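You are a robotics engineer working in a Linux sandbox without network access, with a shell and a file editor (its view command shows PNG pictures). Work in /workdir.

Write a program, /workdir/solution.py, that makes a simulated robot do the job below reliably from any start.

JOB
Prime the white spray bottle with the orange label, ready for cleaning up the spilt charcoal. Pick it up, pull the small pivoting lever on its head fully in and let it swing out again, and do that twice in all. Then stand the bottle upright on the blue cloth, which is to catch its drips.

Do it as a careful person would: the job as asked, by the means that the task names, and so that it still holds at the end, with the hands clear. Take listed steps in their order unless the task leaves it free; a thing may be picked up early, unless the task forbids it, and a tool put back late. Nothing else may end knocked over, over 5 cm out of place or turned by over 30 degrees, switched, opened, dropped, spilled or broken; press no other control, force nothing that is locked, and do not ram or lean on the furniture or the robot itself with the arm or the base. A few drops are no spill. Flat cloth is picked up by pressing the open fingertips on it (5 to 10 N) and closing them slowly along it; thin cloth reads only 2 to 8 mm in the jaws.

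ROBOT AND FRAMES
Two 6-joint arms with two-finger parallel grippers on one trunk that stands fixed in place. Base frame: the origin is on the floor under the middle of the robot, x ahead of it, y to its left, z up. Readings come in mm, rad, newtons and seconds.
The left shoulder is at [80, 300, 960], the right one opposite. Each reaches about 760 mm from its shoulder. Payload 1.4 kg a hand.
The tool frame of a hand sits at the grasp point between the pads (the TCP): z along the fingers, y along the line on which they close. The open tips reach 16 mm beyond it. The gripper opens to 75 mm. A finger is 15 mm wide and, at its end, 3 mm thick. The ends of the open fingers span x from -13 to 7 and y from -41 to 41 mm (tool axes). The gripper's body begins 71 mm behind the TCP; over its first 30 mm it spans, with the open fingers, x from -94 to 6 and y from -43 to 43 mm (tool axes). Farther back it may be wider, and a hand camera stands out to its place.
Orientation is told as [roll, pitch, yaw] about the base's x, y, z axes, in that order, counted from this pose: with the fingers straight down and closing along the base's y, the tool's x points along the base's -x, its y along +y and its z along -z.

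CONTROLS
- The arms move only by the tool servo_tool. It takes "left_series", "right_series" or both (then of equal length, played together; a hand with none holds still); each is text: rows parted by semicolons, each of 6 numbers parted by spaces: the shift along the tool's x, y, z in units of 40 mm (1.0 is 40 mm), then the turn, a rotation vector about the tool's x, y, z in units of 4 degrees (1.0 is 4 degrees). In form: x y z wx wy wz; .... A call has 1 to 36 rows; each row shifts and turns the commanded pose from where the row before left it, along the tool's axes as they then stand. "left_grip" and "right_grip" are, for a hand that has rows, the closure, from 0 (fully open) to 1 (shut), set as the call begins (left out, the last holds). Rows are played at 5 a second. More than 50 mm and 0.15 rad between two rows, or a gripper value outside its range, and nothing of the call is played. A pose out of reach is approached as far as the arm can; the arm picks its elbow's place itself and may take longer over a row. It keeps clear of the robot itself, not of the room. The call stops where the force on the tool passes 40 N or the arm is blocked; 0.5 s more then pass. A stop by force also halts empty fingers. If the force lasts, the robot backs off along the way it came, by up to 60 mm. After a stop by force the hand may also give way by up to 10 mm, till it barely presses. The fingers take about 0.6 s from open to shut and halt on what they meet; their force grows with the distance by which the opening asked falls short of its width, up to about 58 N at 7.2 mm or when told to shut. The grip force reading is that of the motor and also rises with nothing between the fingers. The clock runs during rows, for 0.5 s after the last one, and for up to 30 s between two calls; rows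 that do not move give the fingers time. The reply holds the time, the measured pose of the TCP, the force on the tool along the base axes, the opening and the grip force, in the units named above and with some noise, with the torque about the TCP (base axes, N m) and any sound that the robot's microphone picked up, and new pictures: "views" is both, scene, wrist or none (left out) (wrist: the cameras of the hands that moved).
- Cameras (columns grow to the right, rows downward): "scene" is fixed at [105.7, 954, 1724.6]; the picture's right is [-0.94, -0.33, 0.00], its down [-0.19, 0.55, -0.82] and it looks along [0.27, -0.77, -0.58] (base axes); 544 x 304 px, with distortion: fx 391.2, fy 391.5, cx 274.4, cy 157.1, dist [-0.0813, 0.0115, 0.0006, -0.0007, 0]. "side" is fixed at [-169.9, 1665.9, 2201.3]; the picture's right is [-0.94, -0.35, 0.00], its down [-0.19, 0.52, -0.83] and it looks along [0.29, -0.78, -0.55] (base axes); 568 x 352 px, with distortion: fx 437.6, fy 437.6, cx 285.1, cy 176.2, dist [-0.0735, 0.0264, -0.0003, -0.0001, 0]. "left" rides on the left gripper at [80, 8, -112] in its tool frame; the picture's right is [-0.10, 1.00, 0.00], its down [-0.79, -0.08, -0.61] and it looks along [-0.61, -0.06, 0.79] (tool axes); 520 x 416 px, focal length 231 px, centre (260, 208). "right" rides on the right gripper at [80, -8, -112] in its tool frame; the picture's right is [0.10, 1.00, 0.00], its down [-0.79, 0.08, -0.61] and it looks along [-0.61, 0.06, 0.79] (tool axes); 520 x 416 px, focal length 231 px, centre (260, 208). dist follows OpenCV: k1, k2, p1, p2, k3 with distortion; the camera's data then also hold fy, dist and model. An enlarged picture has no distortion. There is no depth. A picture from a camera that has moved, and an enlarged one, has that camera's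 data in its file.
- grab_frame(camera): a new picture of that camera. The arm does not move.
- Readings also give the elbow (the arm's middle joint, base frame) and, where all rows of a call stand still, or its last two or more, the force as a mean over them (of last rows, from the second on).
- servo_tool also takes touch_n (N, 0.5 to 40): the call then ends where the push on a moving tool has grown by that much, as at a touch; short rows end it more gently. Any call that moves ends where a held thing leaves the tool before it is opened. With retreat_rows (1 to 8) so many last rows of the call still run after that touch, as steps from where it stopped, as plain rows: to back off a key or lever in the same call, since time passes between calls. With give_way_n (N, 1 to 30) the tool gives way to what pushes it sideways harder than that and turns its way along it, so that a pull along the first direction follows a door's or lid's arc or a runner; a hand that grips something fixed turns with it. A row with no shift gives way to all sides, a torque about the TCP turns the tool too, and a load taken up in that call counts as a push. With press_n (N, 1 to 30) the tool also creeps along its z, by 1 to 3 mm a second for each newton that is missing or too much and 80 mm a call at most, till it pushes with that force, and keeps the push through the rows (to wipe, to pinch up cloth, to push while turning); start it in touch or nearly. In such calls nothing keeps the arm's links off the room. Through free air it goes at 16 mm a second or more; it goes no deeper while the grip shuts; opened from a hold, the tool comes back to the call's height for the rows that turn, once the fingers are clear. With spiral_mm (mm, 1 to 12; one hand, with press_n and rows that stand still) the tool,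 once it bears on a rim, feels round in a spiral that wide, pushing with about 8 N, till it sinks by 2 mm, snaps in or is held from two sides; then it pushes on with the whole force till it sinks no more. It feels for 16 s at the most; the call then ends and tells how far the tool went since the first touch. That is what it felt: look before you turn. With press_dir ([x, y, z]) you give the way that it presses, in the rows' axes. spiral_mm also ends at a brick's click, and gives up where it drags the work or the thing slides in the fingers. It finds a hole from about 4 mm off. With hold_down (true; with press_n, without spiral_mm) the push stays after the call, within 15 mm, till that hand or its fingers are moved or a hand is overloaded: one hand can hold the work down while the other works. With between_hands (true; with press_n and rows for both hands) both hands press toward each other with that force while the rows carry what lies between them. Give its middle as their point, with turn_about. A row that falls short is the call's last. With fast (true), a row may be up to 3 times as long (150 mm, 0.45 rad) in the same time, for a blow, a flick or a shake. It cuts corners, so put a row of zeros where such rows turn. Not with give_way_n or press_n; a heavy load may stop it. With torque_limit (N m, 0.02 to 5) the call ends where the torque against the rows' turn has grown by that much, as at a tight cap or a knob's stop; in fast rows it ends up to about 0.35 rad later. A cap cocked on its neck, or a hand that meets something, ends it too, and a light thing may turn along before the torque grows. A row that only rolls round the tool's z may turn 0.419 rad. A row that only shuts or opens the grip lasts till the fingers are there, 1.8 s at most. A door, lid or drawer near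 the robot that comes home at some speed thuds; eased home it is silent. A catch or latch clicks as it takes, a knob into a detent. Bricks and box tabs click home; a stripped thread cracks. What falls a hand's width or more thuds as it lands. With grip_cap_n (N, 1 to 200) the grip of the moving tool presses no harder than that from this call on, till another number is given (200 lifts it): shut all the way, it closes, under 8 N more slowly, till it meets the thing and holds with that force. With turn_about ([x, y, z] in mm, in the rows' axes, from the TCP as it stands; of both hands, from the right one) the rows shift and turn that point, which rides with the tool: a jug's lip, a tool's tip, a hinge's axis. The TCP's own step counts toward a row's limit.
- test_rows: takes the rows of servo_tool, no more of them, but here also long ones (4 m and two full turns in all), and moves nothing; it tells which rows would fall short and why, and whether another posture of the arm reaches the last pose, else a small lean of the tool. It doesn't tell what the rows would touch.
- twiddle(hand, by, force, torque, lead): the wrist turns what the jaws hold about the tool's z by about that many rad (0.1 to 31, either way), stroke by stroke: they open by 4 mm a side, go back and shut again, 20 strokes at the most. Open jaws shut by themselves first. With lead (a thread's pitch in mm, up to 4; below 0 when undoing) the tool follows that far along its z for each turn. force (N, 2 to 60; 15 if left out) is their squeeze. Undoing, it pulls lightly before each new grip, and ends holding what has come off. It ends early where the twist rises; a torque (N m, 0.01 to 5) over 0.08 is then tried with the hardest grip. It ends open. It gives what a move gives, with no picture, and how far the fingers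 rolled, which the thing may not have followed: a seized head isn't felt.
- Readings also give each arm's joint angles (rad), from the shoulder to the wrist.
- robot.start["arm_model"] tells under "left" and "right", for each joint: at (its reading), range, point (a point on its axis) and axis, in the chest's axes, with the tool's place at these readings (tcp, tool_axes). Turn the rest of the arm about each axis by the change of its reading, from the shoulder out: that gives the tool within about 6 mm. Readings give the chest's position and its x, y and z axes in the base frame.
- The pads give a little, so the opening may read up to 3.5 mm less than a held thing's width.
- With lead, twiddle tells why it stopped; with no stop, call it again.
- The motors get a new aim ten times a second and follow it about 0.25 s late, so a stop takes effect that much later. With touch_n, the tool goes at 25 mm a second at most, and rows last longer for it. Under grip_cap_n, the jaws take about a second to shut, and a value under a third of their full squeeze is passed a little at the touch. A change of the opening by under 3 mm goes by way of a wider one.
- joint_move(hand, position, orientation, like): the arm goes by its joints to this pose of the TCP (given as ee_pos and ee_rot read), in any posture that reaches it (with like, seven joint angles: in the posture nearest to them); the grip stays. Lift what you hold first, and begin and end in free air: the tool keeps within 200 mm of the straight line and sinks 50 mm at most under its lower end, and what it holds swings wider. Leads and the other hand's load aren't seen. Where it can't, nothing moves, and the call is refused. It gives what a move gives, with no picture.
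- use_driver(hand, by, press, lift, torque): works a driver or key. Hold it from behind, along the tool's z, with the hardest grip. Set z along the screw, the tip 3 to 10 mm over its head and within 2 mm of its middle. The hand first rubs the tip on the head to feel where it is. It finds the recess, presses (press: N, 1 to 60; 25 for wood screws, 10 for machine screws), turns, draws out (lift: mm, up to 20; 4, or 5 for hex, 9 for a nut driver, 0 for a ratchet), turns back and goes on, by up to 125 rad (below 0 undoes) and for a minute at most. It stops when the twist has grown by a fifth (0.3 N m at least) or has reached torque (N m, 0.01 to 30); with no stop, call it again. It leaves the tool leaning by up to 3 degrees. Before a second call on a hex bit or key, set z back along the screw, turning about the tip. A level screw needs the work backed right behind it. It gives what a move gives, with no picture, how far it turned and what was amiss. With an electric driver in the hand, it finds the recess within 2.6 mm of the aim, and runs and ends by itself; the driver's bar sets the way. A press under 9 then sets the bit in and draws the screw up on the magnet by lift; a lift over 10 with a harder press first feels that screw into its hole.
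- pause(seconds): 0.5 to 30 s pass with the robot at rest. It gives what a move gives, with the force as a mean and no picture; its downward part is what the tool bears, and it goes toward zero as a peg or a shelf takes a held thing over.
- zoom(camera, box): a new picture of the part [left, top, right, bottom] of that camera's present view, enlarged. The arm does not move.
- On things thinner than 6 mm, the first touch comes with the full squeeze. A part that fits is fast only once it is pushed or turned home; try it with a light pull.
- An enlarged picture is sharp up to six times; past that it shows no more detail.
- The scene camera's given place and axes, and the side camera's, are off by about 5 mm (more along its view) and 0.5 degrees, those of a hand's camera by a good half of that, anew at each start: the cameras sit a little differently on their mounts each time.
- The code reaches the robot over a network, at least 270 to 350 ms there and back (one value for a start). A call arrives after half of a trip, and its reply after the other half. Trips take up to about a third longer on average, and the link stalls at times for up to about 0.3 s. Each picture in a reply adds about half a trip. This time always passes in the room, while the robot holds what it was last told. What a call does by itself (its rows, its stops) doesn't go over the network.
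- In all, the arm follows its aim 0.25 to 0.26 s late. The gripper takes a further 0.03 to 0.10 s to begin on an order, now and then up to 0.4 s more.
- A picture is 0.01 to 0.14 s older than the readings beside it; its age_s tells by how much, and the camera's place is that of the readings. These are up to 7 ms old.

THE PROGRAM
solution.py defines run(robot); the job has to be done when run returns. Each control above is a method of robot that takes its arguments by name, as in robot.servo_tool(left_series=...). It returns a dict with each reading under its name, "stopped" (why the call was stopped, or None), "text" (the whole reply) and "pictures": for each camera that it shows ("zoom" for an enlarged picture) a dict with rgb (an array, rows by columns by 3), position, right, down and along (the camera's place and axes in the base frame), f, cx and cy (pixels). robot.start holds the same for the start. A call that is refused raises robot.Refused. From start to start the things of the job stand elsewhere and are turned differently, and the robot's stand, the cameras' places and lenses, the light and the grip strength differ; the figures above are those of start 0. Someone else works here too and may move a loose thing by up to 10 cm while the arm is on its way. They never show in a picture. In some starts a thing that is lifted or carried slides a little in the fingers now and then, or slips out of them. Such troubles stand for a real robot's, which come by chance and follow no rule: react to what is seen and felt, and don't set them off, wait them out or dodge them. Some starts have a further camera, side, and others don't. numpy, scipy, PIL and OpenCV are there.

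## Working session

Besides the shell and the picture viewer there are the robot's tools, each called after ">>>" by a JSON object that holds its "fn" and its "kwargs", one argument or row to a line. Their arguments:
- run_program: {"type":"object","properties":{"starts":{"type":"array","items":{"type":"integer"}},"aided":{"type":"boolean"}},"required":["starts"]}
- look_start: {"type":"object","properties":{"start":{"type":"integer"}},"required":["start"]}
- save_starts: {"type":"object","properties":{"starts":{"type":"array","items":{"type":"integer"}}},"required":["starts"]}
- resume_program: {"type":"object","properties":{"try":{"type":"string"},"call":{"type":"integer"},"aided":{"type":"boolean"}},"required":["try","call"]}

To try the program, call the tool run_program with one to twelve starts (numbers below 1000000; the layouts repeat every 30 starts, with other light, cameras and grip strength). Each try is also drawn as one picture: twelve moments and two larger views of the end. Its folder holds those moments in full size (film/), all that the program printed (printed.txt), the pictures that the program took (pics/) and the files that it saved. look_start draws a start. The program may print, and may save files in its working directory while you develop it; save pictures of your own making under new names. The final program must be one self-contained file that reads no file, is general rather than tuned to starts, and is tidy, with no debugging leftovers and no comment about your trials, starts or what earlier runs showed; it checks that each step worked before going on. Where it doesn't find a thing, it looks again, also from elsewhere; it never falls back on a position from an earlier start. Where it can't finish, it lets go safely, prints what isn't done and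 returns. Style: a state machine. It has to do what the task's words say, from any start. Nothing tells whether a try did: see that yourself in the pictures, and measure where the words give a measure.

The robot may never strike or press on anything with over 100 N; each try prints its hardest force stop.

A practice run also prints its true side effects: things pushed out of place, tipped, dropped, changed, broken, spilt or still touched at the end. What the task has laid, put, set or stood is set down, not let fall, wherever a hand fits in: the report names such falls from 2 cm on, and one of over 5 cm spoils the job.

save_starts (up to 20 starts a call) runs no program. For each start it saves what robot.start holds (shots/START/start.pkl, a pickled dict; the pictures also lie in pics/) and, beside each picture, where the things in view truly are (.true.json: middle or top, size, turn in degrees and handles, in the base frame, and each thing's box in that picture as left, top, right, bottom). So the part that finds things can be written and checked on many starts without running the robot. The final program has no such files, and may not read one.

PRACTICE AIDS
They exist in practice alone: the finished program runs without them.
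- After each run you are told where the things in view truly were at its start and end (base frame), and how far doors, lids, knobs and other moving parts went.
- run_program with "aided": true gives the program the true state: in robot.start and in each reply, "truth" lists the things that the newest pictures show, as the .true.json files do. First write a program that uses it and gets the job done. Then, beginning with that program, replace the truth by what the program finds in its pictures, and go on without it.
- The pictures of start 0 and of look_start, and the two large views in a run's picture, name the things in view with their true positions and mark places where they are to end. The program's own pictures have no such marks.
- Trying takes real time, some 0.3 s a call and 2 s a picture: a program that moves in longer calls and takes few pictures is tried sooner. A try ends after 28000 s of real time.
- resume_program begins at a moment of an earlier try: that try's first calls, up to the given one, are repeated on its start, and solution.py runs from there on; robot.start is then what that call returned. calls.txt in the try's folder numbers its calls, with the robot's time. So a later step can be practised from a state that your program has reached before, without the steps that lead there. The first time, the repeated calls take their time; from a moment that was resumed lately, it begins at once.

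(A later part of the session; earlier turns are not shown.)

>>> {"fn": "run_program", "kwargs": {
  "starts": [1021,1022,1023,1024,1025,1026,1027,1028,1029,1030,1031,1032],
  "aided": false
}}

```text
start 1021: the program ran to its end; ended at 86 s after 51 calls; force stops 0; side effects: none; picture: runs/035_start1021/film.png
truly, at the start (base frame, mm): spray bottle middle [674.0, -135.0, 1045.0], turned -140.0 degrees; spray bottle trigger middle [702.0, -112.0, 1135.0], turned to -0.0 degrees (shut 0.0, open 20.0); face cloth middle [522.0, 178.0, 913.0], its own corners [[391.0, 299.0, 913.0], [399.0, 56.0, 914.0], [645.0, 63.0, 913.0], [637.0, 305.0, 914.0]], 100% lying open; pill box's Monday lid middle [372.0, 546.0, 784.0], turned to -0.0 degrees (shut 0.0, open 125.0); pill box's Tuesday lid middle [398.0, 545.0, 784.0], turned to -0.0 degrees (shut 0.0, open 125.0); pill box's Wednesday lid middle [424.0, 543.0, 784.0], turned to -0.0 degrees (shut 0.0, open 125.0); pill box's Thursday lid middle [450.0, 541.0, 784.0], turned to -0.0 degrees (shut 0.0, open 125.0); pill box's Friday lid middle [476.0, 539.0, 784.0], turned to -0.0 degrees (shut 0.0, open 125.0); pill box middle [450.0, 542.0, 771.0], turned -4.0 degrees; pill box's Saturday lid middle [502.0, 537.0, 784.0], turned to -0.0 degrees (shut 0.0, open 125.0); pill box's Sunday lid middle [528.0, 536.0, 784.0], turned to -0.0 degrees (shut 0.0, open 125.0); top sink unit drawer middle [576.0, 102.0, 779.0], slid to 0.0 (shut 0.0, open 475.0)
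truly, at the end (base frame, mm): spray bottle middle [512.0, 169.0, 1049.0], turned -128.0 degrees; spray bottle trigger middle [531.0, 198.0, 1140.0], turned to -0.0 degrees (shut 0.0, open 20.0); face cloth middle [522.0, 179.0, 913.0], its own corners [[391.0, 299.0, 913.0], [400.0, 57.0, 914.0], [645.0, 63.0, 913.0], [637.0, 305.0, 914.0]], 100% lying open
truly, parts that move: spray bottle trigger turns from 0 (shut) to 20 (open) degrees: -0 at the start, -0 to 20 on the way, -0 at the end; pill box's Monday lid turns from 0 (shut) to 125 (open) degrees: -0 at the start, -0 to -0 on the way, -0 at the end; pill box's Tuesday lid turns from 0 (shut) to 125 (open) degrees: -0 at the start, -0 to -0 on the way, -0 at the end; pill box's Wednesday lid turns from 0 (shut) to 125 (open) degrees: -0 at the start, -0 to -0 on the way, -0 at the end; pill box's Thursday lid turns from 0 (shut) to 125 (open) degrees: -0 at the start, -0 to -0 on the way, -0 at the end; pill box's Friday lid turns from 0 (shut) to 125 (open) degrees: -0 at the start, -0 to -0 on the way, -0 at the end; pill box's Saturday lid turns from 0 (shut) to 125 (open) degrees: -0 at the start, -0 to -0 on the way, -0 at the end; pill box's Sunday lid turns from 0 (shut) to 125 (open) degrees: -0 at the start, -0 to -0 on the way, -0 at the end
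Done: the bottle is primed and stands on the cloth.

start 1022: the program ran to its end; ended at 129 s after 75 calls; force stops 0; side effects: none; picture: runs/035_start1022/film.png
truly, at the start (base frame, mm): spray bottle middle [550.0, -242.0, 1045.0], turned -167.0 degrees; spray bottle trigger middle [586.0, -234.0, 1135.0], turned to -0.0 degrees (shut 0.0, open 20.0); face cloth middle [672.0, 128.0, 913.0], its own corners [[541.0, 249.0, 913.0], [549.0, 6.0, 914.0], [795.0, 13.0, 913.0], [787.0, 255.0, 914.0]], 100% lying open; pill box's Monday lid middle [522.0, 496.0, 784.0], turned to -0.0 degrees (shut 0.0, open 125.0); pill box's Tuesday lid middle [548.0, 495.0, 784.0], turned to -0.0 degrees (shut 0.0, open 125.0); pill box's Wednesday lid middle [574.0, 493.0, 784.0], turned to -0.0 degrees (shut 0.0, open 125.0); pill box's Thursday lid middle [600.0, 491.0, 784.0], turned to -0.0 degrees (shut 0.0, open 125.0); pill box middle [600.0, 492.0, 771.0], turned -4.0 degrees; pill box's Friday lid middle [626.0, 489.0, 784.0], turned to -0.0 degrees (shut 0.0, open 125.0); pill box's Saturday lid middle [652.0, 487.0, 784.0], turned to -0.0 degrees (shut 0.0, open 125.0); pill box's Sunday lid middle [678.0, 486.0, 784.0], turned to -0.0 degrees (shut 0.0, open 125.0); kitchen scale tare button middle [550.0, 631.0, 779.0], slid to -0.0 (shut 0.0, open 2.0); top sink unit drawer middle [726.0, 52.0, 779.0], slid to 0.0 (shut 0.0, open 475.0)
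truly, at the end (base frame, mm): spray bottle middle [673.0, 121.0, 1048.0], turned -178.0 degrees; spray bottle trigger middle [710.0, 123.0, 1139.0], turned to -0.0 degrees (shut 0.0, open 20.0); face cloth middle [672.0, 128.0, 913.0], its own corners [[541.0, 249.0, 913.0], [549.0, 6.0, 914.0], [795.0, 12.0, 913.0], [787.0, 255.0, 914.0]], 100% lying open
truly, parts that move: spray bottle trigger turns from 0 (shut) to 20 (open) degrees: -0 at the start, -0 to 20 on the way, -0 at the end; pill box's Monday lid turns from 0 (shut) to 125 (open) degrees: -0 at the start, -0 to -0 on the way, -0 at the end; pill box's Tuesday lid turns from 0 (shut) to 125 (open) degrees: -0 at the start, -0 to -0 on the way, -0 at the end; pill box's Wednesday lid turns from 0 (shut) to 125 (open) degrees: -0 at the start, -0 to -0 on the way, -0 at the end; pill box's Thursday lid turns from 0 (shut) to 125 (open) degrees: -0 at the start, -0 to -0 on the way, -0 at the end; pill box's Friday lid turns from 0 (shut) to 125 (open) degrees: -0 at the start, -0 to -0 on the way, -0 at the end; pill box's Saturday lid turns from 0 (shut) to 125 (open) degrees: -0 at the start, -0 to -0 on the way, -0 at the end; pill box's Sunday lid turns from 0 (shut) to 125 (open) degrees: -0 at the start, -0 to -0 on the way, -0 at the end
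Done: the bottle is primed and stands on the cloth.

start 1023: the program ran to its end; ended at 86 s after 53 calls; force stops 0; side effects: none; picture: runs/035_start1023/film.png
truly, at the start (base frame, mm): spray bottle middle [648.0, -121.0, 1045.0], turned -106.0 degrees; spray bottle trigger middle [658.0, -85.0, 1135.0], turned to -0.0 degrees (shut 0.0, open 20.0); face cloth middle [522.0, 78.0, 913.0], its own corners [[391.0, 199.0, 913.0], [399.0, -44.0, 914.0], [645.0, -37.0, 913.0], [637.0, 205.0, 914.0]], 100% lying open; pill box's Monday lid middle [372.0, 446.0, 784.0], turned to -0.0 degrees (shut 0.0, open 125.0); pill box's Tuesday lid middle [398.0, 445.0, 784.0], turned to -0.0 degrees (shut 0.0, open 125.0); pill box's Wednesday lid middle [424.0, 443.0, 784.0], turned to -0.0 degrees (shut 0.0, open 125.0); pill box's Thursday lid middle [450.0, 441.0, 784.0], turned to -0.0 degrees (shut 0.0, open 125.0); pill box's Friday lid middle [476.0, 439.0, 784.0], turned to -0.0 degrees (shut 0.0, open 125.0); pill box middle [450.0, 442.0, 771.0], turned -4.0 degrees; pill box's Saturday lid middle [502.0, 437.0, 784.0], turned to -0.0 degrees (shut 0.0, open 125.0); pill box's Sunday lid middle [528.0, 436.0, 784.0], turned to -0.0 degrees (shut 0.0, open 125.0); kitchen scale tare button middle [400.0, 581.0, 779.0], slid to -0.0 (shut 0.0, open 2.0)
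truly, at the end (base frame, mm): spray bottle middle [514.0, 80.0, 1048.0], turned -109.0 degrees; spray bottle trigger middle [526.0, 115.0, 1139.0], turned to -0.0 degrees (shut 0.0, open 20.0); face cloth middle [522.0, 78.0, 913.0], its own corners [[391.0, 199.0, 913.0], [399.0, -44.0, 914.0], [645.0, -37.0, 913.0], [637.0, 205.0, 914.0]], 100% lying open; pill box's Monday lid middle [372.0, 446.0, 784.0], turned to -0.0 degrees (shut 0.0, open 125.0); pill box's Tuesday lid middle [398.0, 445.0, 784.0], turned to -0.0 degrees (shut 0.0, open 125.0); pill box's Wednesday lid middle [424.0, 443.0, 784.0], turned to -0.0 degrees (shut 0.0, open 125.0); pill box's Thursday lid middle [450.0, 441.0, 784.0], turned to -0.0 degrees (shut 0.0, open 125.0); pill box's Friday lid middle [476.0, 439.0, 784.0], turned to -0.0 degrees (shut 0.0, open 125.0); pill box middle [450.0, 442.0, 771.0], turned -4.0 degrees; pill box's Saturday lid middle [502.0, 437.0, 784.0], turned to -0.0 degrees (shut 0.0, open 125.0); pill box's Sunday lid middle [528.0, 436.0, 784.0], turned to -0.0 degrees (shut 0.0, open 125.0); kitchen scale tare button middle [400.0, 581.0, 779.0], slid to -0.0 (shut 0.0, open 2.0)
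truly, parts that move: spray bottle trigger turns from 0 (shut) to 20 (open) degrees: -0 at the start, -0 to 20 on the way, -0 at the end; pill box's Monday lid turns from 0 (shut) to 125 (open) degrees: -0 at the start, -0 to -0 on the way, -0 at the end; pill box's Tuesday lid turns from 0 (shut) to 125 (open) degrees: -0 at the start, -0 to -0 on the way, -0 at the end; pill box's Wednesday lid turns from 0 (shut) to 125 (open) degrees: -0 at the start, -0 to -0 on the way, -0 at the end; pill box's Thursday lid turns from 0 (shut) to 125 (open) degrees: -0 at the start, -0 to -0 on the way, -0 at the end; pill box's Friday lid turns from 0 (shut) to 125 (open) degrees: -0 at the start, -0 to -0 on the way, -0 at the end; pill box's Saturday lid turns from 0 (shut) to 125 (open) degrees: -0 at the start, -0 to -0 on the way, -0 at the end; pill box's Sunday lid turns from 0 (shut) to 125 (open) degrees: -0 at the start, -0 to -0 on the way, -0 at the end
Done: the bottle is primed and stands on the cloth.

start 1024: the program ran to its end; ended at 129 s after 73 calls; force stops 0; side effects: none; picture: runs/035_start1024/film.png
truly, at the start (base frame, mm): spray bottle middle [644.0, -200.0, 1045.0], turned 175.0 degrees; spray bottle trigger middle [681.0, -203.0, 1135.0], turned to -0.0 degrees (shut 0.0, open 20.0); face cloth middle [622.0, 178.0, 913.0], its own corners [[491.0, 299.0, 913.0], [499.0, 56.0, 914.0], [745.0, 63.0, 913.0], [737.0, 305.0, 914.0]], 100% lying open; pill box's Monday lid middle [472.0, 546.0, 784.0], turned to -0.0 degrees (shut 0.0, open 125.0); pill box's Tuesday lid middle [498.0, 545.0, 784.0], turned to -0.0 degrees (shut 0.0, open 125.0); pill box middle [550.0, 542.0, 771.0], turned -4.0 degrees; top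 sink unit drawer middle [676.0, 102.0, 779.0], slid to 0.0 (shut 0.0, open 475.0); kitchen scale tare button middle [500.0, 681.0, 779.0], slid to -0.0 (shut 0.0, open 2.0)
truly, at the end (base frame, mm): spray bottle middle [610.0, 185.0, 1048.0], turned -169.0 degrees; spray bottle trigger middle [645.0, 192.0, 1139.0], turned to -0.0 degrees (shut 0.0, open 20.0); face cloth middle [622.0, 178.0, 913.0], its own corners [[491.0, 299.0, 913.0], [499.0, 56.0, 914.0], [745.0, 62.0, 913.0], [737.0, 305.0, 914.0]], 100% lying open
truly, parts that move: spray bottle trigger turns from 0 (shut) to 20 (open) degrees: -0 at the start, -0 to 20 on the way, -0 at the end; pill box's Monday lid turns from 0 (shut) to 125 (open) degrees: -0 at the start, -0 to -0 on the way, -0 at the end; pill box's Tuesday lid turns from 0 (shut) to 125 (open) degrees: -0 at the start, -0 to -0 on the way, -0 at the end; top sink unit drawer slides from 0 (shut) to 475 (open) mm: 0 at the start, 0 to 0 on the way, 0 at the end; kitchen scale tare button slides from 0 (shut) to 2 (open) mm: -0 at the start, -0 to -0 on the way, -0 at the end; tap spout turns from 0 (shut) to 60 (open) degrees: 0 at the start, 0 to 0 on the way, 0 at the end
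Done: the bottle is primed and stands on the cloth.

start 1025: the program ran to its end; ended at 209 s after 135 calls; force stops 0; side effects: none; picture: runs/035_start1025/film.png
truly, at the start (base frame, mm): spray bottle middle [539.0, -223.0, 1045.0], turned -174.0 degrees; spray bottle trigger middle [576.0, -219.0, 1135.0], turned to -0.0 degrees (shut 0.0, open 20.0); face cloth middle [672.0, 128.0, 913.0], its own corners [[541.0, 249.0, 913.0], [549.0, 6.0, 914.0], [795.0, 13.0, 913.0], [787.0, 255.0, 914.0]], 100% lying open; pill box's Monday lid middle [522.0, 496.0, 784.0], turned to -0.0 degrees (shut 0.0, open 125.0); pill box's Tuesday lid middle [548.0, 495.0, 784.0], turned to -0.0 degrees (shut 0.0, open 125.0); pill box's Wednesday lid middle [574.0, 493.0, 784.0], turned to -0.0 degrees (shut 0.0, open 125.0); pill box's Thursday lid middle [600.0, 491.0, 784.0], turned to -0.0 degrees (shut 0.0, open 125.0); pill box middle [600.0, 492.0, 771.0], turned -4.0 degrees; pill box's Friday lid middle [626.0, 489.0, 784.0], turned to -0.0 degrees (shut 0.0, open 125.0); pill box's Saturday lid middle [652.0, 487.0, 784.0], turned to -0.0 degrees (shut 0.0, open 125.0); pill box's Sunday lid middle [678.0, 486.0, 784.0], turned to -0.0 degrees (shut 0.0, open 125.0); top sink unit drawer middle [726.0, 52.0, 779.0], slid to 0.0 (shut 0.0, open 475.0)
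truly, at the end (base frame, mm): spray bottle middle [672.0, 139.0, 1048.0], turned 140.0 degrees; spray bottle trigger middle [700.0, 116.0, 1139.0], turned to -0.0 degrees (shut 0.0, open 20.0); face cloth middle [672.0, 128.0, 913.0], its own corners [[541.0, 249.0, 913.0], [549.0, 6.0, 914.0], [795.0, 12.0, 913.0], [787.0, 255.0, 914.0]], 100% lying open
truly, parts that move: spray bottle trigger turns from 0 (shut) to 20 (open) degrees: -0 at the start, -0 to 20 on the way, -0 at the end; pill box's Monday lid turns from 0 (shut) to 125 (open) degrees: -0 at the start, -0 to -0 on the way, -0 at the end; pill box's Tuesday lid turns from 0 (shut) to 125 (open) degrees: -0 at the start, -0 to -0 on the way, -0 at the end; pill box's Wednesday lid turns from 0 (shut) to 125 (open) degrees: -0 at the start, -0 to -0 on the way, -0 at the end; pill box's Thursday lid turns from 0 (shut) to 125 (open) degrees: -0 at the start, -0 to -0 on the way, -0 at the end; pill box's Friday lid turns from 0 (shut) to 125 (open) degrees: -0 at the start, -0 to -0 on the way, -0 at the end; pill box's Saturday lid turns from 0 (shut) to 125 (open) degrees: -0 at the start, -0 to -0 on the way, -0 at the end; pill box's Sunday lid turns from 0 (shut) to 125 (open) degrees: -0 at the start, -0 to -0 on the way, -0 at the end
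LIFT: stopped in row 25 (right hand): the held thing left the tool; the commanded pose is now the measured one
LIFT: stopped in row 15 (right hand): the held thing left the tool; the commanded pose is now the measured one
LIFT: stopped in row 15 (right hand): the held thing left the tool; the commanded pose is now the measured one
Done: the bottle is primed and stands on the cloth.

start 1026: the program ran to its end; ended at 94 s after 55 calls; force stops 0; side effects: none; picture: runs/035_start1026/film.png
truly, at the start (base frame, mm): spray bottle middle [411.0, -227.0, 1045.0], turned 156.0 degrees; spray bottle trigger middle [445.0, -242.0, 1135.0], turned to -0.0 degrees (shut 0.0, open 20.0); face cloth middle [522.0, 128.0, 913.0], its own corners [[391.0, 249.0, 913.0], [399.0, 6.0, 914.0], [645.0, 13.0, 913.0], [637.0, 255.0, 914.0]], 100% lying open; pill box's Monday lid middle [372.0, 496.0, 784.0], turned to -0.0 degrees (shut 0.0, open 125.0); pill box's Tuesday lid middle [398.0, 495.0, 784.0], turned to -0.0 degrees (shut 0.0, open 125.0); pill box's Wednesday lid middle [424.0, 493.0, 784.0], turned to -0.0 degrees (shut 0.0, open 125.0); pill box's Thursday lid middle [450.0, 491.0, 784.0], turned to -0.0 degrees (shut 0.0, open 125.0); pill box's Friday lid middle [476.0, 489.0, 784.0], turned to -0.0 degrees (shut 0.0, open 125.0); pill box middle [450.0, 492.0, 771.0], turned -4.0 degrees; pill box's Saturday lid middle [502.0, 487.0, 784.0], turned to -0.0 degrees (shut 0.0, open 125.0); pill box's Sunday lid middle [528.0, 486.0, 784.0], turned to -0.0 degrees (shut 0.0, open 125.0); kitchen scale tare button middle [400.0, 631.0, 779.0], slid to -0.0 (shut 0.0, open 2.0); top sink unit drawer middle [576.0, 52.0, 779.0], slid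 to 0.0 (shut 0.0, open 475.0)
truly, at the end (base frame, mm): spray bottle middle [520.0, 113.0, 1048.0], turned 122.0 degrees; spray bottle trigger middle [540.0, 82.0, 1139.0], turned to -0.0 degrees (shut 0.0, open 20.0); face cloth middle [522.0, 128.0, 913.0], its own corners [[391.0, 249.0, 913.0], [399.0, 6.0, 914.0], [645.0, 12.0, 913.0], [637.0, 255.0, 914.0]], 100% lying open
truly, parts that move: spray bottle trigger turns from 0 (shut) to 20 (open) degrees: -0 at the start, -0 to 20 on the way, -0 at the end; pill box's Monday lid turns from 0 (shut) to 125 (open) degrees: -0 at the start, -0 to -0 on the way, -0 at the end; pill box's Tuesday lid turns from 0 (shut) to 125 (open) degrees: -0 at the start, -0 to -0 on the way, -0 at the end; pill box's Wednesday lid turns from 0 (shut) to 125 (open) degrees: -0 at the start, -0 to -0 on the way, -0 at the end; pill box's Thursday lid turns from 0 (shut) to 125 (open) degrees: -0 at the start, -0 to -0 on the way, -0 at the end; pill box's Friday lid turns from 0 (shut) to 125 (open) degrees: -0 at the start, -0 to -0 on the way, -0 at the end; pill box's Saturday lid turns from 0 (shut) to 125 (open) degrees: -0 at the start, -0 to -0 on the way, -0 at the end; pill box's Sunday lid turns from 0 (shut) to 125 (open) degrees: -0 at the start, -0 to -0 on the way, -0 at the end
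Done: the bottle is primed and stands on the cloth.

start 1027: the program ran to its end; ended at 91 s after 57 calls; force stops 0; side effects: none; picture: runs/035_start1027/film.png
truly, at the start (base frame, mm): spray bottle middle [613.0, -88.0, 1045.0], turned -144.0 degrees; spray bottle trigger middle [643.0, -66.0, 1135.0], turned to -0.0 degrees (shut 0.0, open 20.0); face cloth middle [572.0, 128.0, 913.0], its own corners [[441.0, 249.0, 913.0], [449.0, 6.0, 914.0], [695.0, 13.0, 913.0], [687.0, 255.0, 914.0]], 100% lying open; pill box's Monday lid middle [422.0, 496.0, 784.0], turned to -0.0 degrees (shut 0.0, open 125.0); pill box's Tuesday lid middle [448.0, 495.0, 784.0], turned to -0.0 degrees (shut 0.0, open 125.0); pill box's Wednesday lid middle [474.0, 493.0, 784.0], turned to -0.0 degrees (shut 0.0, open 125.0); pill box's Thursday lid middle [500.0, 491.0, 784.0], turned to -0.0 degrees (shut 0.0, open 125.0); pill box middle [500.0, 492.0, 771.0], turned -4.0 degrees; pill box's Friday lid middle [526.0, 489.0, 784.0], turned to -0.0 degrees (shut 0.0, open 125.0); pill box's Saturday lid middle [552.0, 487.0, 784.0], turned to -0.0 degrees (shut 0.0, open 125.0); pill box's Sunday lid middle [578.0, 486.0, 784.0], turned to -0.0 degrees (shut 0.0, open 125.0); top sink unit drawer middle [626.0, 52.0, 779.0], slid to 0.0 (shut 0.0, open 475.0)
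truly, at the end (base frame, mm): spray bottle middle [578.0, 119.0, 1048.0], turned -131.0 degrees; spray bottle trigger middle [600.0, 146.0, 1139.0], turned to -0.0 degrees (shut 0.0, open 20.0); face cloth middle [572.0, 128.0, 913.0], its own corners [[441.0, 249.0, 913.0], [449.0, 6.0, 914.0], [695.0, 12.0, 913.0], [687.0, 255.0, 914.0]], 100% lying open; pill box's Monday lid middle [422.0, 496.0, 784.0], turned to -0.0 degrees (shut 0.0, open 125.0); pill box's Tuesday lid middle [448.0, 495.0, 784.0], turned to -0.0 degrees (shut 0.0, open 125.0); pill box's Wednesday lid middle [474.0, 493.0, 784.0], turned to -0.0 degrees (shut 0.0, open 125.0)
truly, parts that move: spray bottle trigger turns from 0 (shut) to 20 (open) degrees: -0 at the start, -0 to 20 on the way, -0 at the end; pill box's Monday lid turns from 0 (shut) to 125 (open) degrees: -0 at the start, -0 to -0 on the way, -0 at the end; pill box's Tuesday lid turns from 0 (shut) to 125 (open) degrees: -0 at the start, -0 to -0 on the way, -0 at the end; pill box's Wednesday lid turns from 0 (shut) to 125 (open) degrees: -0 at the start, -0 to -0 on the way, -0 at the end; pill box's Thursday lid turns from 0 (shut) to 125 (open) degrees: -0 at the start, -0 to -0 on the way, -0 at the end; pill box's Friday lid turns from 0 (shut) to 125 (open) degrees: -0 at the start, -0 to -0 on the way, -0 at the end; pill box's Saturday lid turns from 0 (shut) to 125 (open) degrees: -0 at the start, -0 to -0 on the way, -0 at the end; pill box's Sunday lid turns from 0 (shut) to 125 (open) degrees: -0 at the start, -0 to -0 on the way, -0 at the end
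Done: the bottle is primed and stands on the cloth.

start 1028: the program ran to its end; ended at 82 s after 51 calls; force stops 0; side effects: none; picture: runs/035_start1028/film.png
truly, at the start (base frame, mm): spray bottle middle [442.0, -65.0, 1045.0], turned 25.0 degrees; spray bottle trigger middle [408.0, -80.0, 1135.0], turned to -0.0 degrees (shut 0.0, open 20.0); face cloth middle [572.0, 178.0, 913.0], its own corners [[441.0, 299.0, 913.0], [449.0, 56.0, 914.0], [695.0, 63.0, 913.0], [687.0, 305.0, 914.0]], 100% lying open; pill box's Monday lid middle [422.0, 546.0, 784.0], turned to -0.0 degrees (shut 0.0, open 125.0); pill box's Tuesday lid middle [448.0, 545.0, 784.0], turned to -0.0 degrees (shut 0.0, open 125.0); pill box's Wednesday lid middle [474.0, 543.0, 784.0], turned to -0.0 degrees (shut 0.0, open 125.0); pill box's Thursday lid middle [500.0, 541.0, 784.0], turned to -0.0 degrees (shut 0.0, open 125.0); pill box middle [500.0, 542.0, 771.0], turned -4.0 degrees; pill box's Friday lid middle [526.0, 539.0, 784.0], turned to -0.0 degrees (shut 0.0, open 125.0); pill box's Saturday lid middle [552.0, 537.0, 784.0], turned to -0.0 degrees (shut 0.0, open 125.0); pill box's Sunday lid middle [578.0, 536.0, 784.0], turned to -0.0 degrees (shut 0.0, open 125.0); top sink unit drawer middle [626.0, 102.0, 779.0], slid to 0.0 (shut 0.0, open 475.0)
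truly, at the end (base frame, mm): spray bottle middle [532.0, 150.0, 1048.0], turned 49.0 degrees; spray bottle trigger middle [509.0, 121.0, 1138.0], turned to -0.0 degrees (shut 0.0, open 20.0); face cloth middle [572.0, 179.0, 913.0], its own corners [[441.0, 299.0, 913.0], [449.0, 57.0, 914.0], [695.0, 63.0, 913.0], [687.0, 305.0, 914.0]], 100% lying open; pill box's Monday lid middle [422.0, 546.0, 784.0], turned to -0.0 degrees (shut 0.0, open 125.0); pill box's Tuesday lid middle [448.0, 545.0, 784.0], turned to -0.0 degrees (shut 0.0, open 125.0)
truly, parts that move: spray bottle trigger turns from 0 (shut) to 20 (open) degrees: -0 at the start, -0 to 20 on the way, -0 at the end; pill box's Monday lid turns from 0 (shut) to 125 (open) degrees: -0 at the start, -0 to -0 on the way, -0 at the end; pill box's Tuesday lid turns from 0 (shut) to 125 (open) degrees: -0 at the start, -0 to -0 on the way, -0 at the end; pill box's Wednesday lid turns from 0 (shut) to 125 (open) degrees: -0 at the start, -0 to -0 on the way, -0 at the end; pill box's Thursday lid turns from 0 (shut) to 125 (open) degrees: -0 at the start, -0 to -0 on the way, -0 at the end; pill box's Friday lid turns from 0 (shut) to 125 (open) degrees: -0 at the start, -0 to -0 on the way, -0 at the end; pill box's Saturday lid turns from 0 (shut) to 125 (open) degrees: -0 at the start, -0 to -0 on the way, -0 at the end; pill box's Sunday lid turns from 0 (shut) to 125 (open) degrees: -0 at the start, -0 to -0 on the way, -0 at the end
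Done: the bottle is primed and stands on the cloth.

start 1029: the program ran to its end; ended at 88 s after 57 calls; force stops 0; side effects: none; picture: runs/035_start1029/film.png
truly, at the start (base frame, mm): spray bottle middle [613.0, -77.0, 1045.0], turned -123.0 degrees; spray bottle trigger middle [633.0, -46.0, 1135.0], turned to -0.0 degrees (shut 0.0, open 20.0); face cloth middle [522.0, 128.0, 913.0], its own corners [[391.0, 249.0, 913.0], [399.0, 6.0, 914.0], [645.0, 13.0, 913.0], [637.0, 255.0, 914.0]], 100% lying open; pill box's Monday lid middle [372.0, 496.0, 784.0], turned to -0.0 degrees (shut 0.0, open 125.0); pill box's Tuesday lid middle [398.0, 495.0, 784.0], turned to -0.0 degrees (shut 0.0, open 125.0); pill box's Wednesday lid middle [424.0, 493.0, 784.0], turned to -0.0 degrees (shut 0.0, open 125.0); pill box's Thursday lid middle [450.0, 491.0, 784.0], turned to -0.0 degrees (shut 0.0, open 125.0); pill box's Friday lid middle [476.0, 489.0, 784.0], turned to -0.0 degrees (shut 0.0, open 125.0); pill box middle [450.0, 492.0, 771.0], turned -4.0 degrees; pill box's Saturday lid middle [502.0, 487.0, 784.0], turned to -0.0 degrees (shut 0.0, open 125.0); pill box's Sunday lid middle [528.0, 486.0, 784.0], turned to -0.0 degrees (shut 0.0, open 125.0); kitchen scale tare button middle [400.0, 631.0, 779.0], slid to -0.0 (shut 0.0, open 2.0); top sink unit drawer middle [576.0, 52.0, 779.0], slid to 0.0 (shut 0.0, open 475.0)
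truly, at the end (base frame, mm): spray bottle middle [532.0, 133.0, 1048.0], turned -110.0 degrees; spray bottle trigger middle [545.0, 168.0, 1139.0], turned to -0.0 degrees (shut 0.0, open 20.0); face cloth middle [523.0, 130.0, 913.0], its own corners [[392.0, 250.0, 913.0], [402.0, 8.0, 914.0], [646.0, 14.0, 913.0], [637.0, 257.0, 914.0]], 100% lying open; pill box's Monday lid middle [372.0, 496.0, 784.0], turned to -0.0 degrees (shut 0.0, open 125.0); pill box's Tuesday lid middle [398.0, 495.0, 784.0], turned to -0.0 degrees (shut 0.0, open 125.0); pill box's Wednesday lid middle [424.0, 493.0, 784.0], turned to -0.0 degrees (shut 0.0, open 125.0); pill box's Thursday lid middle [450.0, 491.0, 784.0], turned to -0.0 degrees (shut 0.0, open 125.0); pill box's Friday lid middle [476.0, 489.0, 784.0], turned to -0.0 degrees (shut 0.0, open 125.0); pill box middle [450.0, 492.0, 771.0], turned -4.0 degrees; pill box's Saturday lid middle [502.0, 487.0, 784.0], turned to -0.0 degrees (shut 0.0, open 125.0); pill box's Sunday lid middle [528.0, 486.0, 784.0], turned to -0.0 degrees (shut 0.0, open 125.0)
truly, parts that move: spray bottle trigger turns from 0 (shut) to 20 (open) degrees: -0 at the start, -0 to 20 on the way, -0 at the end; pill box's Monday lid turns from 0 (shut) to 125 (open) degrees: -0 at the start, -0 to -0 on the way, -0 at the end; pill box's Tuesday lid turns from 0 (shut) to 125 (open) degrees: -0 at the start, -0 to -0 on the way, -0 at the end; pill box's Wednesday lid turns from 0 (shut) to 125 (open) degrees: -0 at the start, -0 to -0 on the way, -0 at the end; pill box's Thursday lid turns from 0 (shut) to 125 (open) degrees: -0 at the start, -0 to -0 on the way, -0 at the end; pill box's Friday lid turns from 0 (shut) to 125 (open) degrees: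 -0 at the start, -0 to -0 on the way, -0 at the end; pill box's Saturday lid turns from 0 (shut) to 125 (open) degrees: -0 at the start, -0 to -0 on the way, -0 at the end; pill box's Sunday lid turns from 0 (shut) to 125 (open) degrees: -0 at the start, -0 to -0 on the way, -0 at the end
Done: the bottle is primed and stands on the cloth.

start 1030: the program ran to its end; ended at 86 s after 49 calls; force stops 0; side effects: none; picture: runs/035_start1030/film.png
truly, at the start (base frame, mm): spray bottle middle [575.0, -208.0, 1045.0], turned 29.0 degrees; spray bottle trigger middle [543.0, -226.0, 1135.0], turned to -0.0 degrees (shut 0.0, open 20.0); face cloth middle [572.0, 128.0, 913.0], its own corners [[441.0, 249.0, 913.0], [449.0, 6.0, 914.0], [695.0, 13.0, 913.0], [687.0, 255.0, 914.0]], 100% lying open; pill box's Monday lid middle [422.0, 496.0, 784.0], turned to -0.0 degrees (shut 0.0, open 125.0); pill box's Tuesday lid middle [448.0, 495.0, 784.0], turned to -0.0 degrees (shut 0.0, open 125.0); pill box's Wednesday lid middle [474.0, 493.0, 784.0], turned to -0.0 degrees (shut 0.0, open 125.0); pill box's Thursday lid middle [500.0, 491.0, 784.0], turned to -0.0 degrees (shut 0.0, open 125.0); pill box middle [500.0, 492.0, 771.0], turned -4.0 degrees; pill box's Friday lid middle [526.0, 489.0, 784.0], turned to -0.0 degrees (shut 0.0, open 125.0); pill box's Saturday lid middle [552.0, 487.0, 784.0], turned to -0.0 degrees (shut 0.0, open 125.0); pill box's Sunday lid middle [578.0, 486.0, 784.0], turned to -0.0 degrees (shut 0.0, open 125.0); top sink unit drawer middle [626.0, 52.0, 779.0], slid to 0.0 (shut 0.0, open 475.0)
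truly, at the end (base frame, mm): spray bottle middle [563.0, 112.0, 1048.0], turned 50.0 degrees; spray bottle trigger middle [538.0, 85.0, 1139.0], turned to -0.0 degrees (shut 0.0, open 20.0); face cloth middle [572.0, 129.0, 913.0], its own corners [[441.0, 249.0, 913.0], [449.0, 7.0, 914.0], [695.0, 13.0, 913.0], [687.0, 255.0, 914.0]], 100% lying open; pill box's Monday lid middle [422.0, 496.0, 784.0], turned to -0.0 degrees (shut 0.0, open 125.0); pill box's Tuesday lid middle [448.0, 495.0, 784.0], turned to -0.0 degrees (shut 0.0, open 125.0); pill box's Wednesday lid middle [474.0, 493.0, 784.0], turned to -0.0 degrees (shut 0.0, open 125.0); pill box's Thursday lid middle [500.0, 491.0, 784.0], turned to -0.0 degrees (shut 0.0, open 125.0)
truly, parts that move: spray bottle trigger turns from 0 (shut) to 20 (open) degrees: -0 at the start, -0 to 20 on the way, -0 at the end; pill box's Monday lid turns from 0 (shut) to 125 (open) degrees: -0 at the start, -0 to -0 on the way, -0 at the end; pill box's Tuesday lid turns from 0 (shut) to 125 (open) degrees: -0 at the start, -0 to -0 on the way, -0 at the end; pill box's Wednesday lid turns from 0 (shut) to 125 (open) degrees: -0 at the start, -0 to -0 on the way, -0 at the end; pill box's Thursday lid turns from 0 (shut) to 125 (open) degrees: -0 at the start, -0 to -0 on the way, -0 at the end; pill box's Friday lid turns from 0 (shut) to 125 (open) degrees: -0 at the start, -0 to -0 on the way, -0 at the end; pill box's Saturday lid turns from 0 (shut) to 125 (open) degrees: -0 at the start, -0 to -0 on the way, -0 at the end; pill box's Sunday lid turns from 0 (shut) to 125 (open) degrees: -0 at the start, -0 to -0 on the way, -0 at the end
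Done: the bottle is primed and stands on the cloth.

start 1031: the program ran to its end; ended at 90 s after 53 calls; force stops 0; side effects: none; picture: runs/035_start1031/film.png
truly, at the start (base frame, mm): spray bottle middle [538.0, -137.0, 1045.0], turned -6.0 degrees; spray bottle trigger middle [501.0, -133.0, 1135.0], turned to -0.0 degrees (shut 0.0, open 20.0); face cloth middle [572.0, 78.0, 913.0], its own corners [[441.0, 199.0, 913.0], [449.0, -44.0, 914.0], [695.0, -37.0, 913.0], [687.0, 205.0, 914.0]], 100% lying open; pill box's Monday lid middle [422.0, 446.0, 784.0], turned to -0.0 degrees (shut 0.0, open 125.0); pill box's Tuesday lid middle [448.0, 445.0, 784.0], turned to -0.0 degrees (shut 0.0, open 125.0); pill box's Wednesday lid middle [474.0, 443.0, 784.0], turned to -0.0 degrees (shut 0.0, open 125.0); pill box's Thursday lid middle [500.0, 441.0, 784.0], turned to -0.0 degrees (shut 0.0, open 125.0); pill box middle [500.0, 442.0, 771.0], turned -4.0 degrees; pill box's Friday lid middle [526.0, 439.0, 784.0], turned to -0.0 degrees (shut 0.0, open 125.0); pill box's Saturday lid middle [552.0, 437.0, 784.0], turned to -0.0 degrees (shut 0.0, open 125.0); pill box's Sunday lid middle [578.0, 436.0, 784.0], turned to -0.0 degrees (shut 0.0, open 125.0); kitchen scale tare button middle [450.0, 581.0, 779.0], slid to -0.0 (shut 0.0, open 2.0); kitchen scale middle [540.0, 630.0, 769.0], turned -94.0 degrees; top sink unit drawer middle [626.0, 2.0, 779.0], slid to 0.0 (shut 0.0, open 475.0)
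truly, at the end (base frame, mm): spray bottle middle [568.0, 87.0, 1048.0], turned 59.0 degrees; spray bottle trigger middle [552.0, 54.0, 1139.0], turned to -0.0 degrees (shut 0.0, open 20.0); face cloth middle [572.0, 78.0, 913.0], its own corners [[441.0, 199.0, 913.0], [449.0, -44.0, 914.0], [695.0, -37.0, 913.0], [687.0, 205.0, 914.0]], 100% lying open; pill box's Monday lid middle [422.0, 446.0, 784.0], turned to -0.0 degrees (shut 0.0, open 125.0); pill box's Tuesday lid middle [448.0, 445.0, 784.0], turned to -0.0 degrees (shut 0.0, open 125.0); pill box's Wednesday lid middle [474.0, 443.0, 784.0], turned to -0.0 degrees (shut 0.0, open 125.0); pill box's Thursday lid middle [500.0, 441.0, 784.0], turned to -0.0 degrees (shut 0.0, open 125.0); pill box's Friday lid middle [526.0, 439.0, 784.0], turned to -0.0 degrees (shut 0.0, open 125.0); pill box middle [500.0, 442.0, 771.0], turned -4.0 degrees; pill box's Saturday lid middle [552.0, 437.0, 784.0], turned to -0.0 degrees (shut 0.0, open 125.0)
truly, parts that move: spray bottle trigger turns from 0 (shut) to 20 (open) degrees: -0 at the start, -0 to 20 on the way, -0 at the end; pill box's Monday lid turns from 0 (shut) to 125 (open) degrees: -0 at the start, -0 to -0 on the way, -0 at the end; pill box's Tuesday lid turns from 0 (shut) to 125 (open) degrees: -0 at the start, -0 to -0 on the way, -0 at the end; pill box's Wednesday lid turns from 0 (shut) to 125 (open) degrees: -0 at the start, -0 to -0 on the way, -0 at the end; pill box's Thursday lid turns from 0 (shut) to 125 (open) degrees: -0 at the start, -0 to -0 on the way, -0 at the end; pill box's Friday lid turns from 0 (shut) to 125 (open) degrees: -0 at the start, -0 to -0 on the way, -0 at the end; pill box's Saturday lid turns from 0 (shut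) to 125 (open) degrees: -0 at the start, -0 to -0 on the way, -0 at the end; pill box's Sunday lid turns from 0 (shut) to 125 (open) degrees: -0 at the start, -0 to -0 on the way, -0 at the end
Done: the bottle is primed and stands on the cloth.

start 1032: the program ran to its end; ended at 127 s after 77 calls; force stops 0; side effects: none; picture: runs/035_start1032/film.png
truly, at the start (base frame, mm): spray bottle middle [531.0, -176.0, 1045.0], turned 142.0 degrees; spray bottle trigger middle [560.0, -198.0, 1135.0], turned to -0.0 degrees (shut 0.0, open 20.0); face cloth middle [572.0, 178.0, 913.0], its own corners [[441.0, 299.0, 913.0], [449.0, 56.0, 914.0], [695.0, 63.0, 913.0], [687.0, 305.0, 914.0]], 100% lying open; pill box's Monday lid middle [422.0, 546.0, 784.0], turned to -0.0 degrees (shut 0.0, open 125.0); pill box's Tuesday lid middle [448.0, 545.0, 784.0], turned to -0.0 degrees (shut 0.0, open 125.0); pill box's Wednesday lid middle [474.0, 543.0, 784.0], turned to -0.0 degrees (shut 0.0, open 125.0); pill box's Thursday lid middle [500.0, 541.0, 784.0], turned to -0.0 degrees (shut 0.0, open 125.0); pill box middle [500.0, 542.0, 771.0], turned -4.0 degrees; pill box's Friday lid middle [526.0, 539.0, 784.0], turned to -0.0 degrees (shut 0.0, open 125.0); pill box's Saturday lid middle [552.0, 537.0, 784.0], turned to -0.0 degrees (shut 0.0, open 125.0); top sink unit drawer middle [626.0, 102.0, 779.0], slid to 0.0 (shut 0.0, open 475.0)
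truly, at the end (base frame, mm): spray bottle middle [563.0, 168.0, 1048.0], turned -171.0 degrees; spray bottle trigger middle [599.0, 174.0, 1139.0], turned to -0.0 degrees (shut 0.0, open 20.0); face cloth middle [572.0, 178.0, 913.0], its own corners [[441.0, 299.0, 913.0], [449.0, 56.0, 914.0], [695.0, 62.0, 913.0], [687.0, 305.0, 914.0]], 100% lying open
truly, parts that move: spray bottle trigger turns from 0 (shut) to 20 (open) degrees: -0 at the start, -0 to 20 on the way, -0 at the end; pill box's Monday lid turns from 0 (shut) to 125 (open) degrees: -0 at the start, -0 to -0 on the way, -0 at the end; pill box's Tuesday lid turns from 0 (shut) to 125 (open) degrees: -0 at the start, -0 to -0 on the way, -0 at the end; pill box's Wednesday lid turns from 0 (shut) to 125 (open) degrees: -0 at the start, -0 to -0 on the way, -0 at the end; pill box's Thursday lid turns from 0 (shut) to 125 (open) degrees: -0 at the start, -0 to -0 on the way, -0 at the end; pill box's Friday lid turns from 0 (shut) to 125 (open) degrees: -0 at the start, -0 to -0 on the way, -0 at the end; pill box's Saturday lid turns from 0 (shut) to 125 (open) degrees: -0 at the start, -0 to -0 on the way, -0 at the end; top sink unit drawer slides from 0 (shut) to 475 (open) mm: 0 at the start, 0 to 0 on the way, 0 at the end
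Done: the bottle is primed and stands on the cloth.
```

View /workdir/runs/035_start1025/film.png

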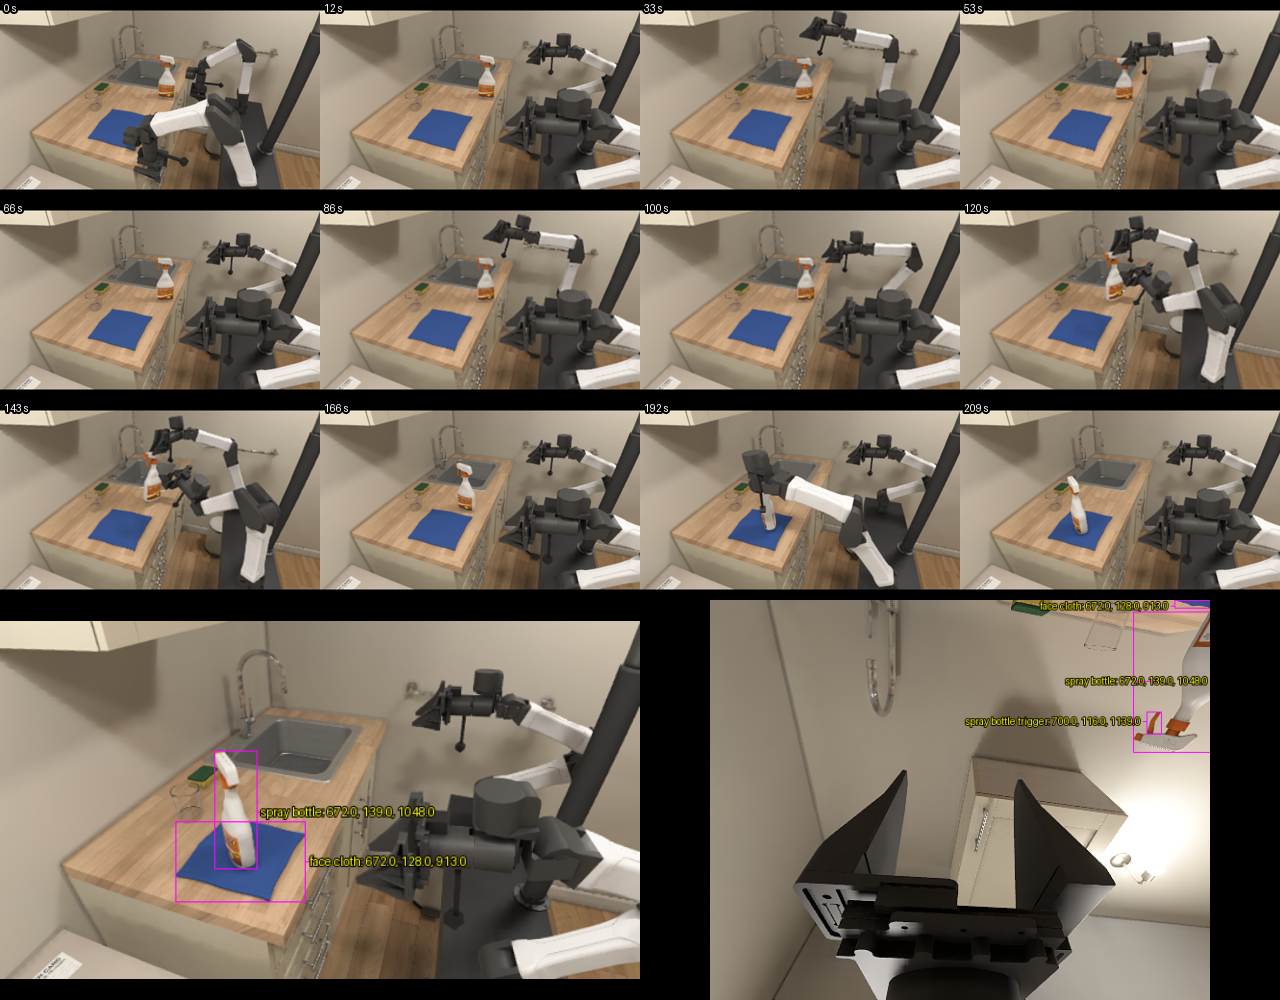

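```bash
cd /workdir && cp solution.py keep/solution_final_v1.py; ls runs/035_start1025; cut -c1-200 runs/035_start1025/calls.txt | sed -n '14,30p'; tail -c 600 runs/035_start1025/printed.txt
```

```text
calls.txt
film
film.png
pics
printed.txt
solution.py
14 22.8 s servo_tool
15 23.1 s grab_frame
16 24.9 s servo_tool
17 25.2 s grab_frame
18 27.4 s servo_tool
19 33.2 s servo_tool
20 35.2 s servo_tool
21 37.8 s servo_tool
22 40.2 s servo_tool
23 40.5 s grab_frame
24 41.0 s grab_frame
25 42.2 s zoom
26 44.7 s servo_tool
27 45.0 s grab_frame
28 47.1 s servo_tool
29 47.5 s grab_frame
30 49.3 s servo_tool
LIFT: stopped in row 25 (right hand): the held thing left the tool; the commanded pose is now the measured one
LIFT: stopped in row 15 (right hand): the held thing left the tool; the commanded pose is now the measured one
LIFT: stopped in row 15 (right hand): the held thing left the tool; the commanded pose is now the measured one
Done: the bottle is primed and stands on the cloth.
```

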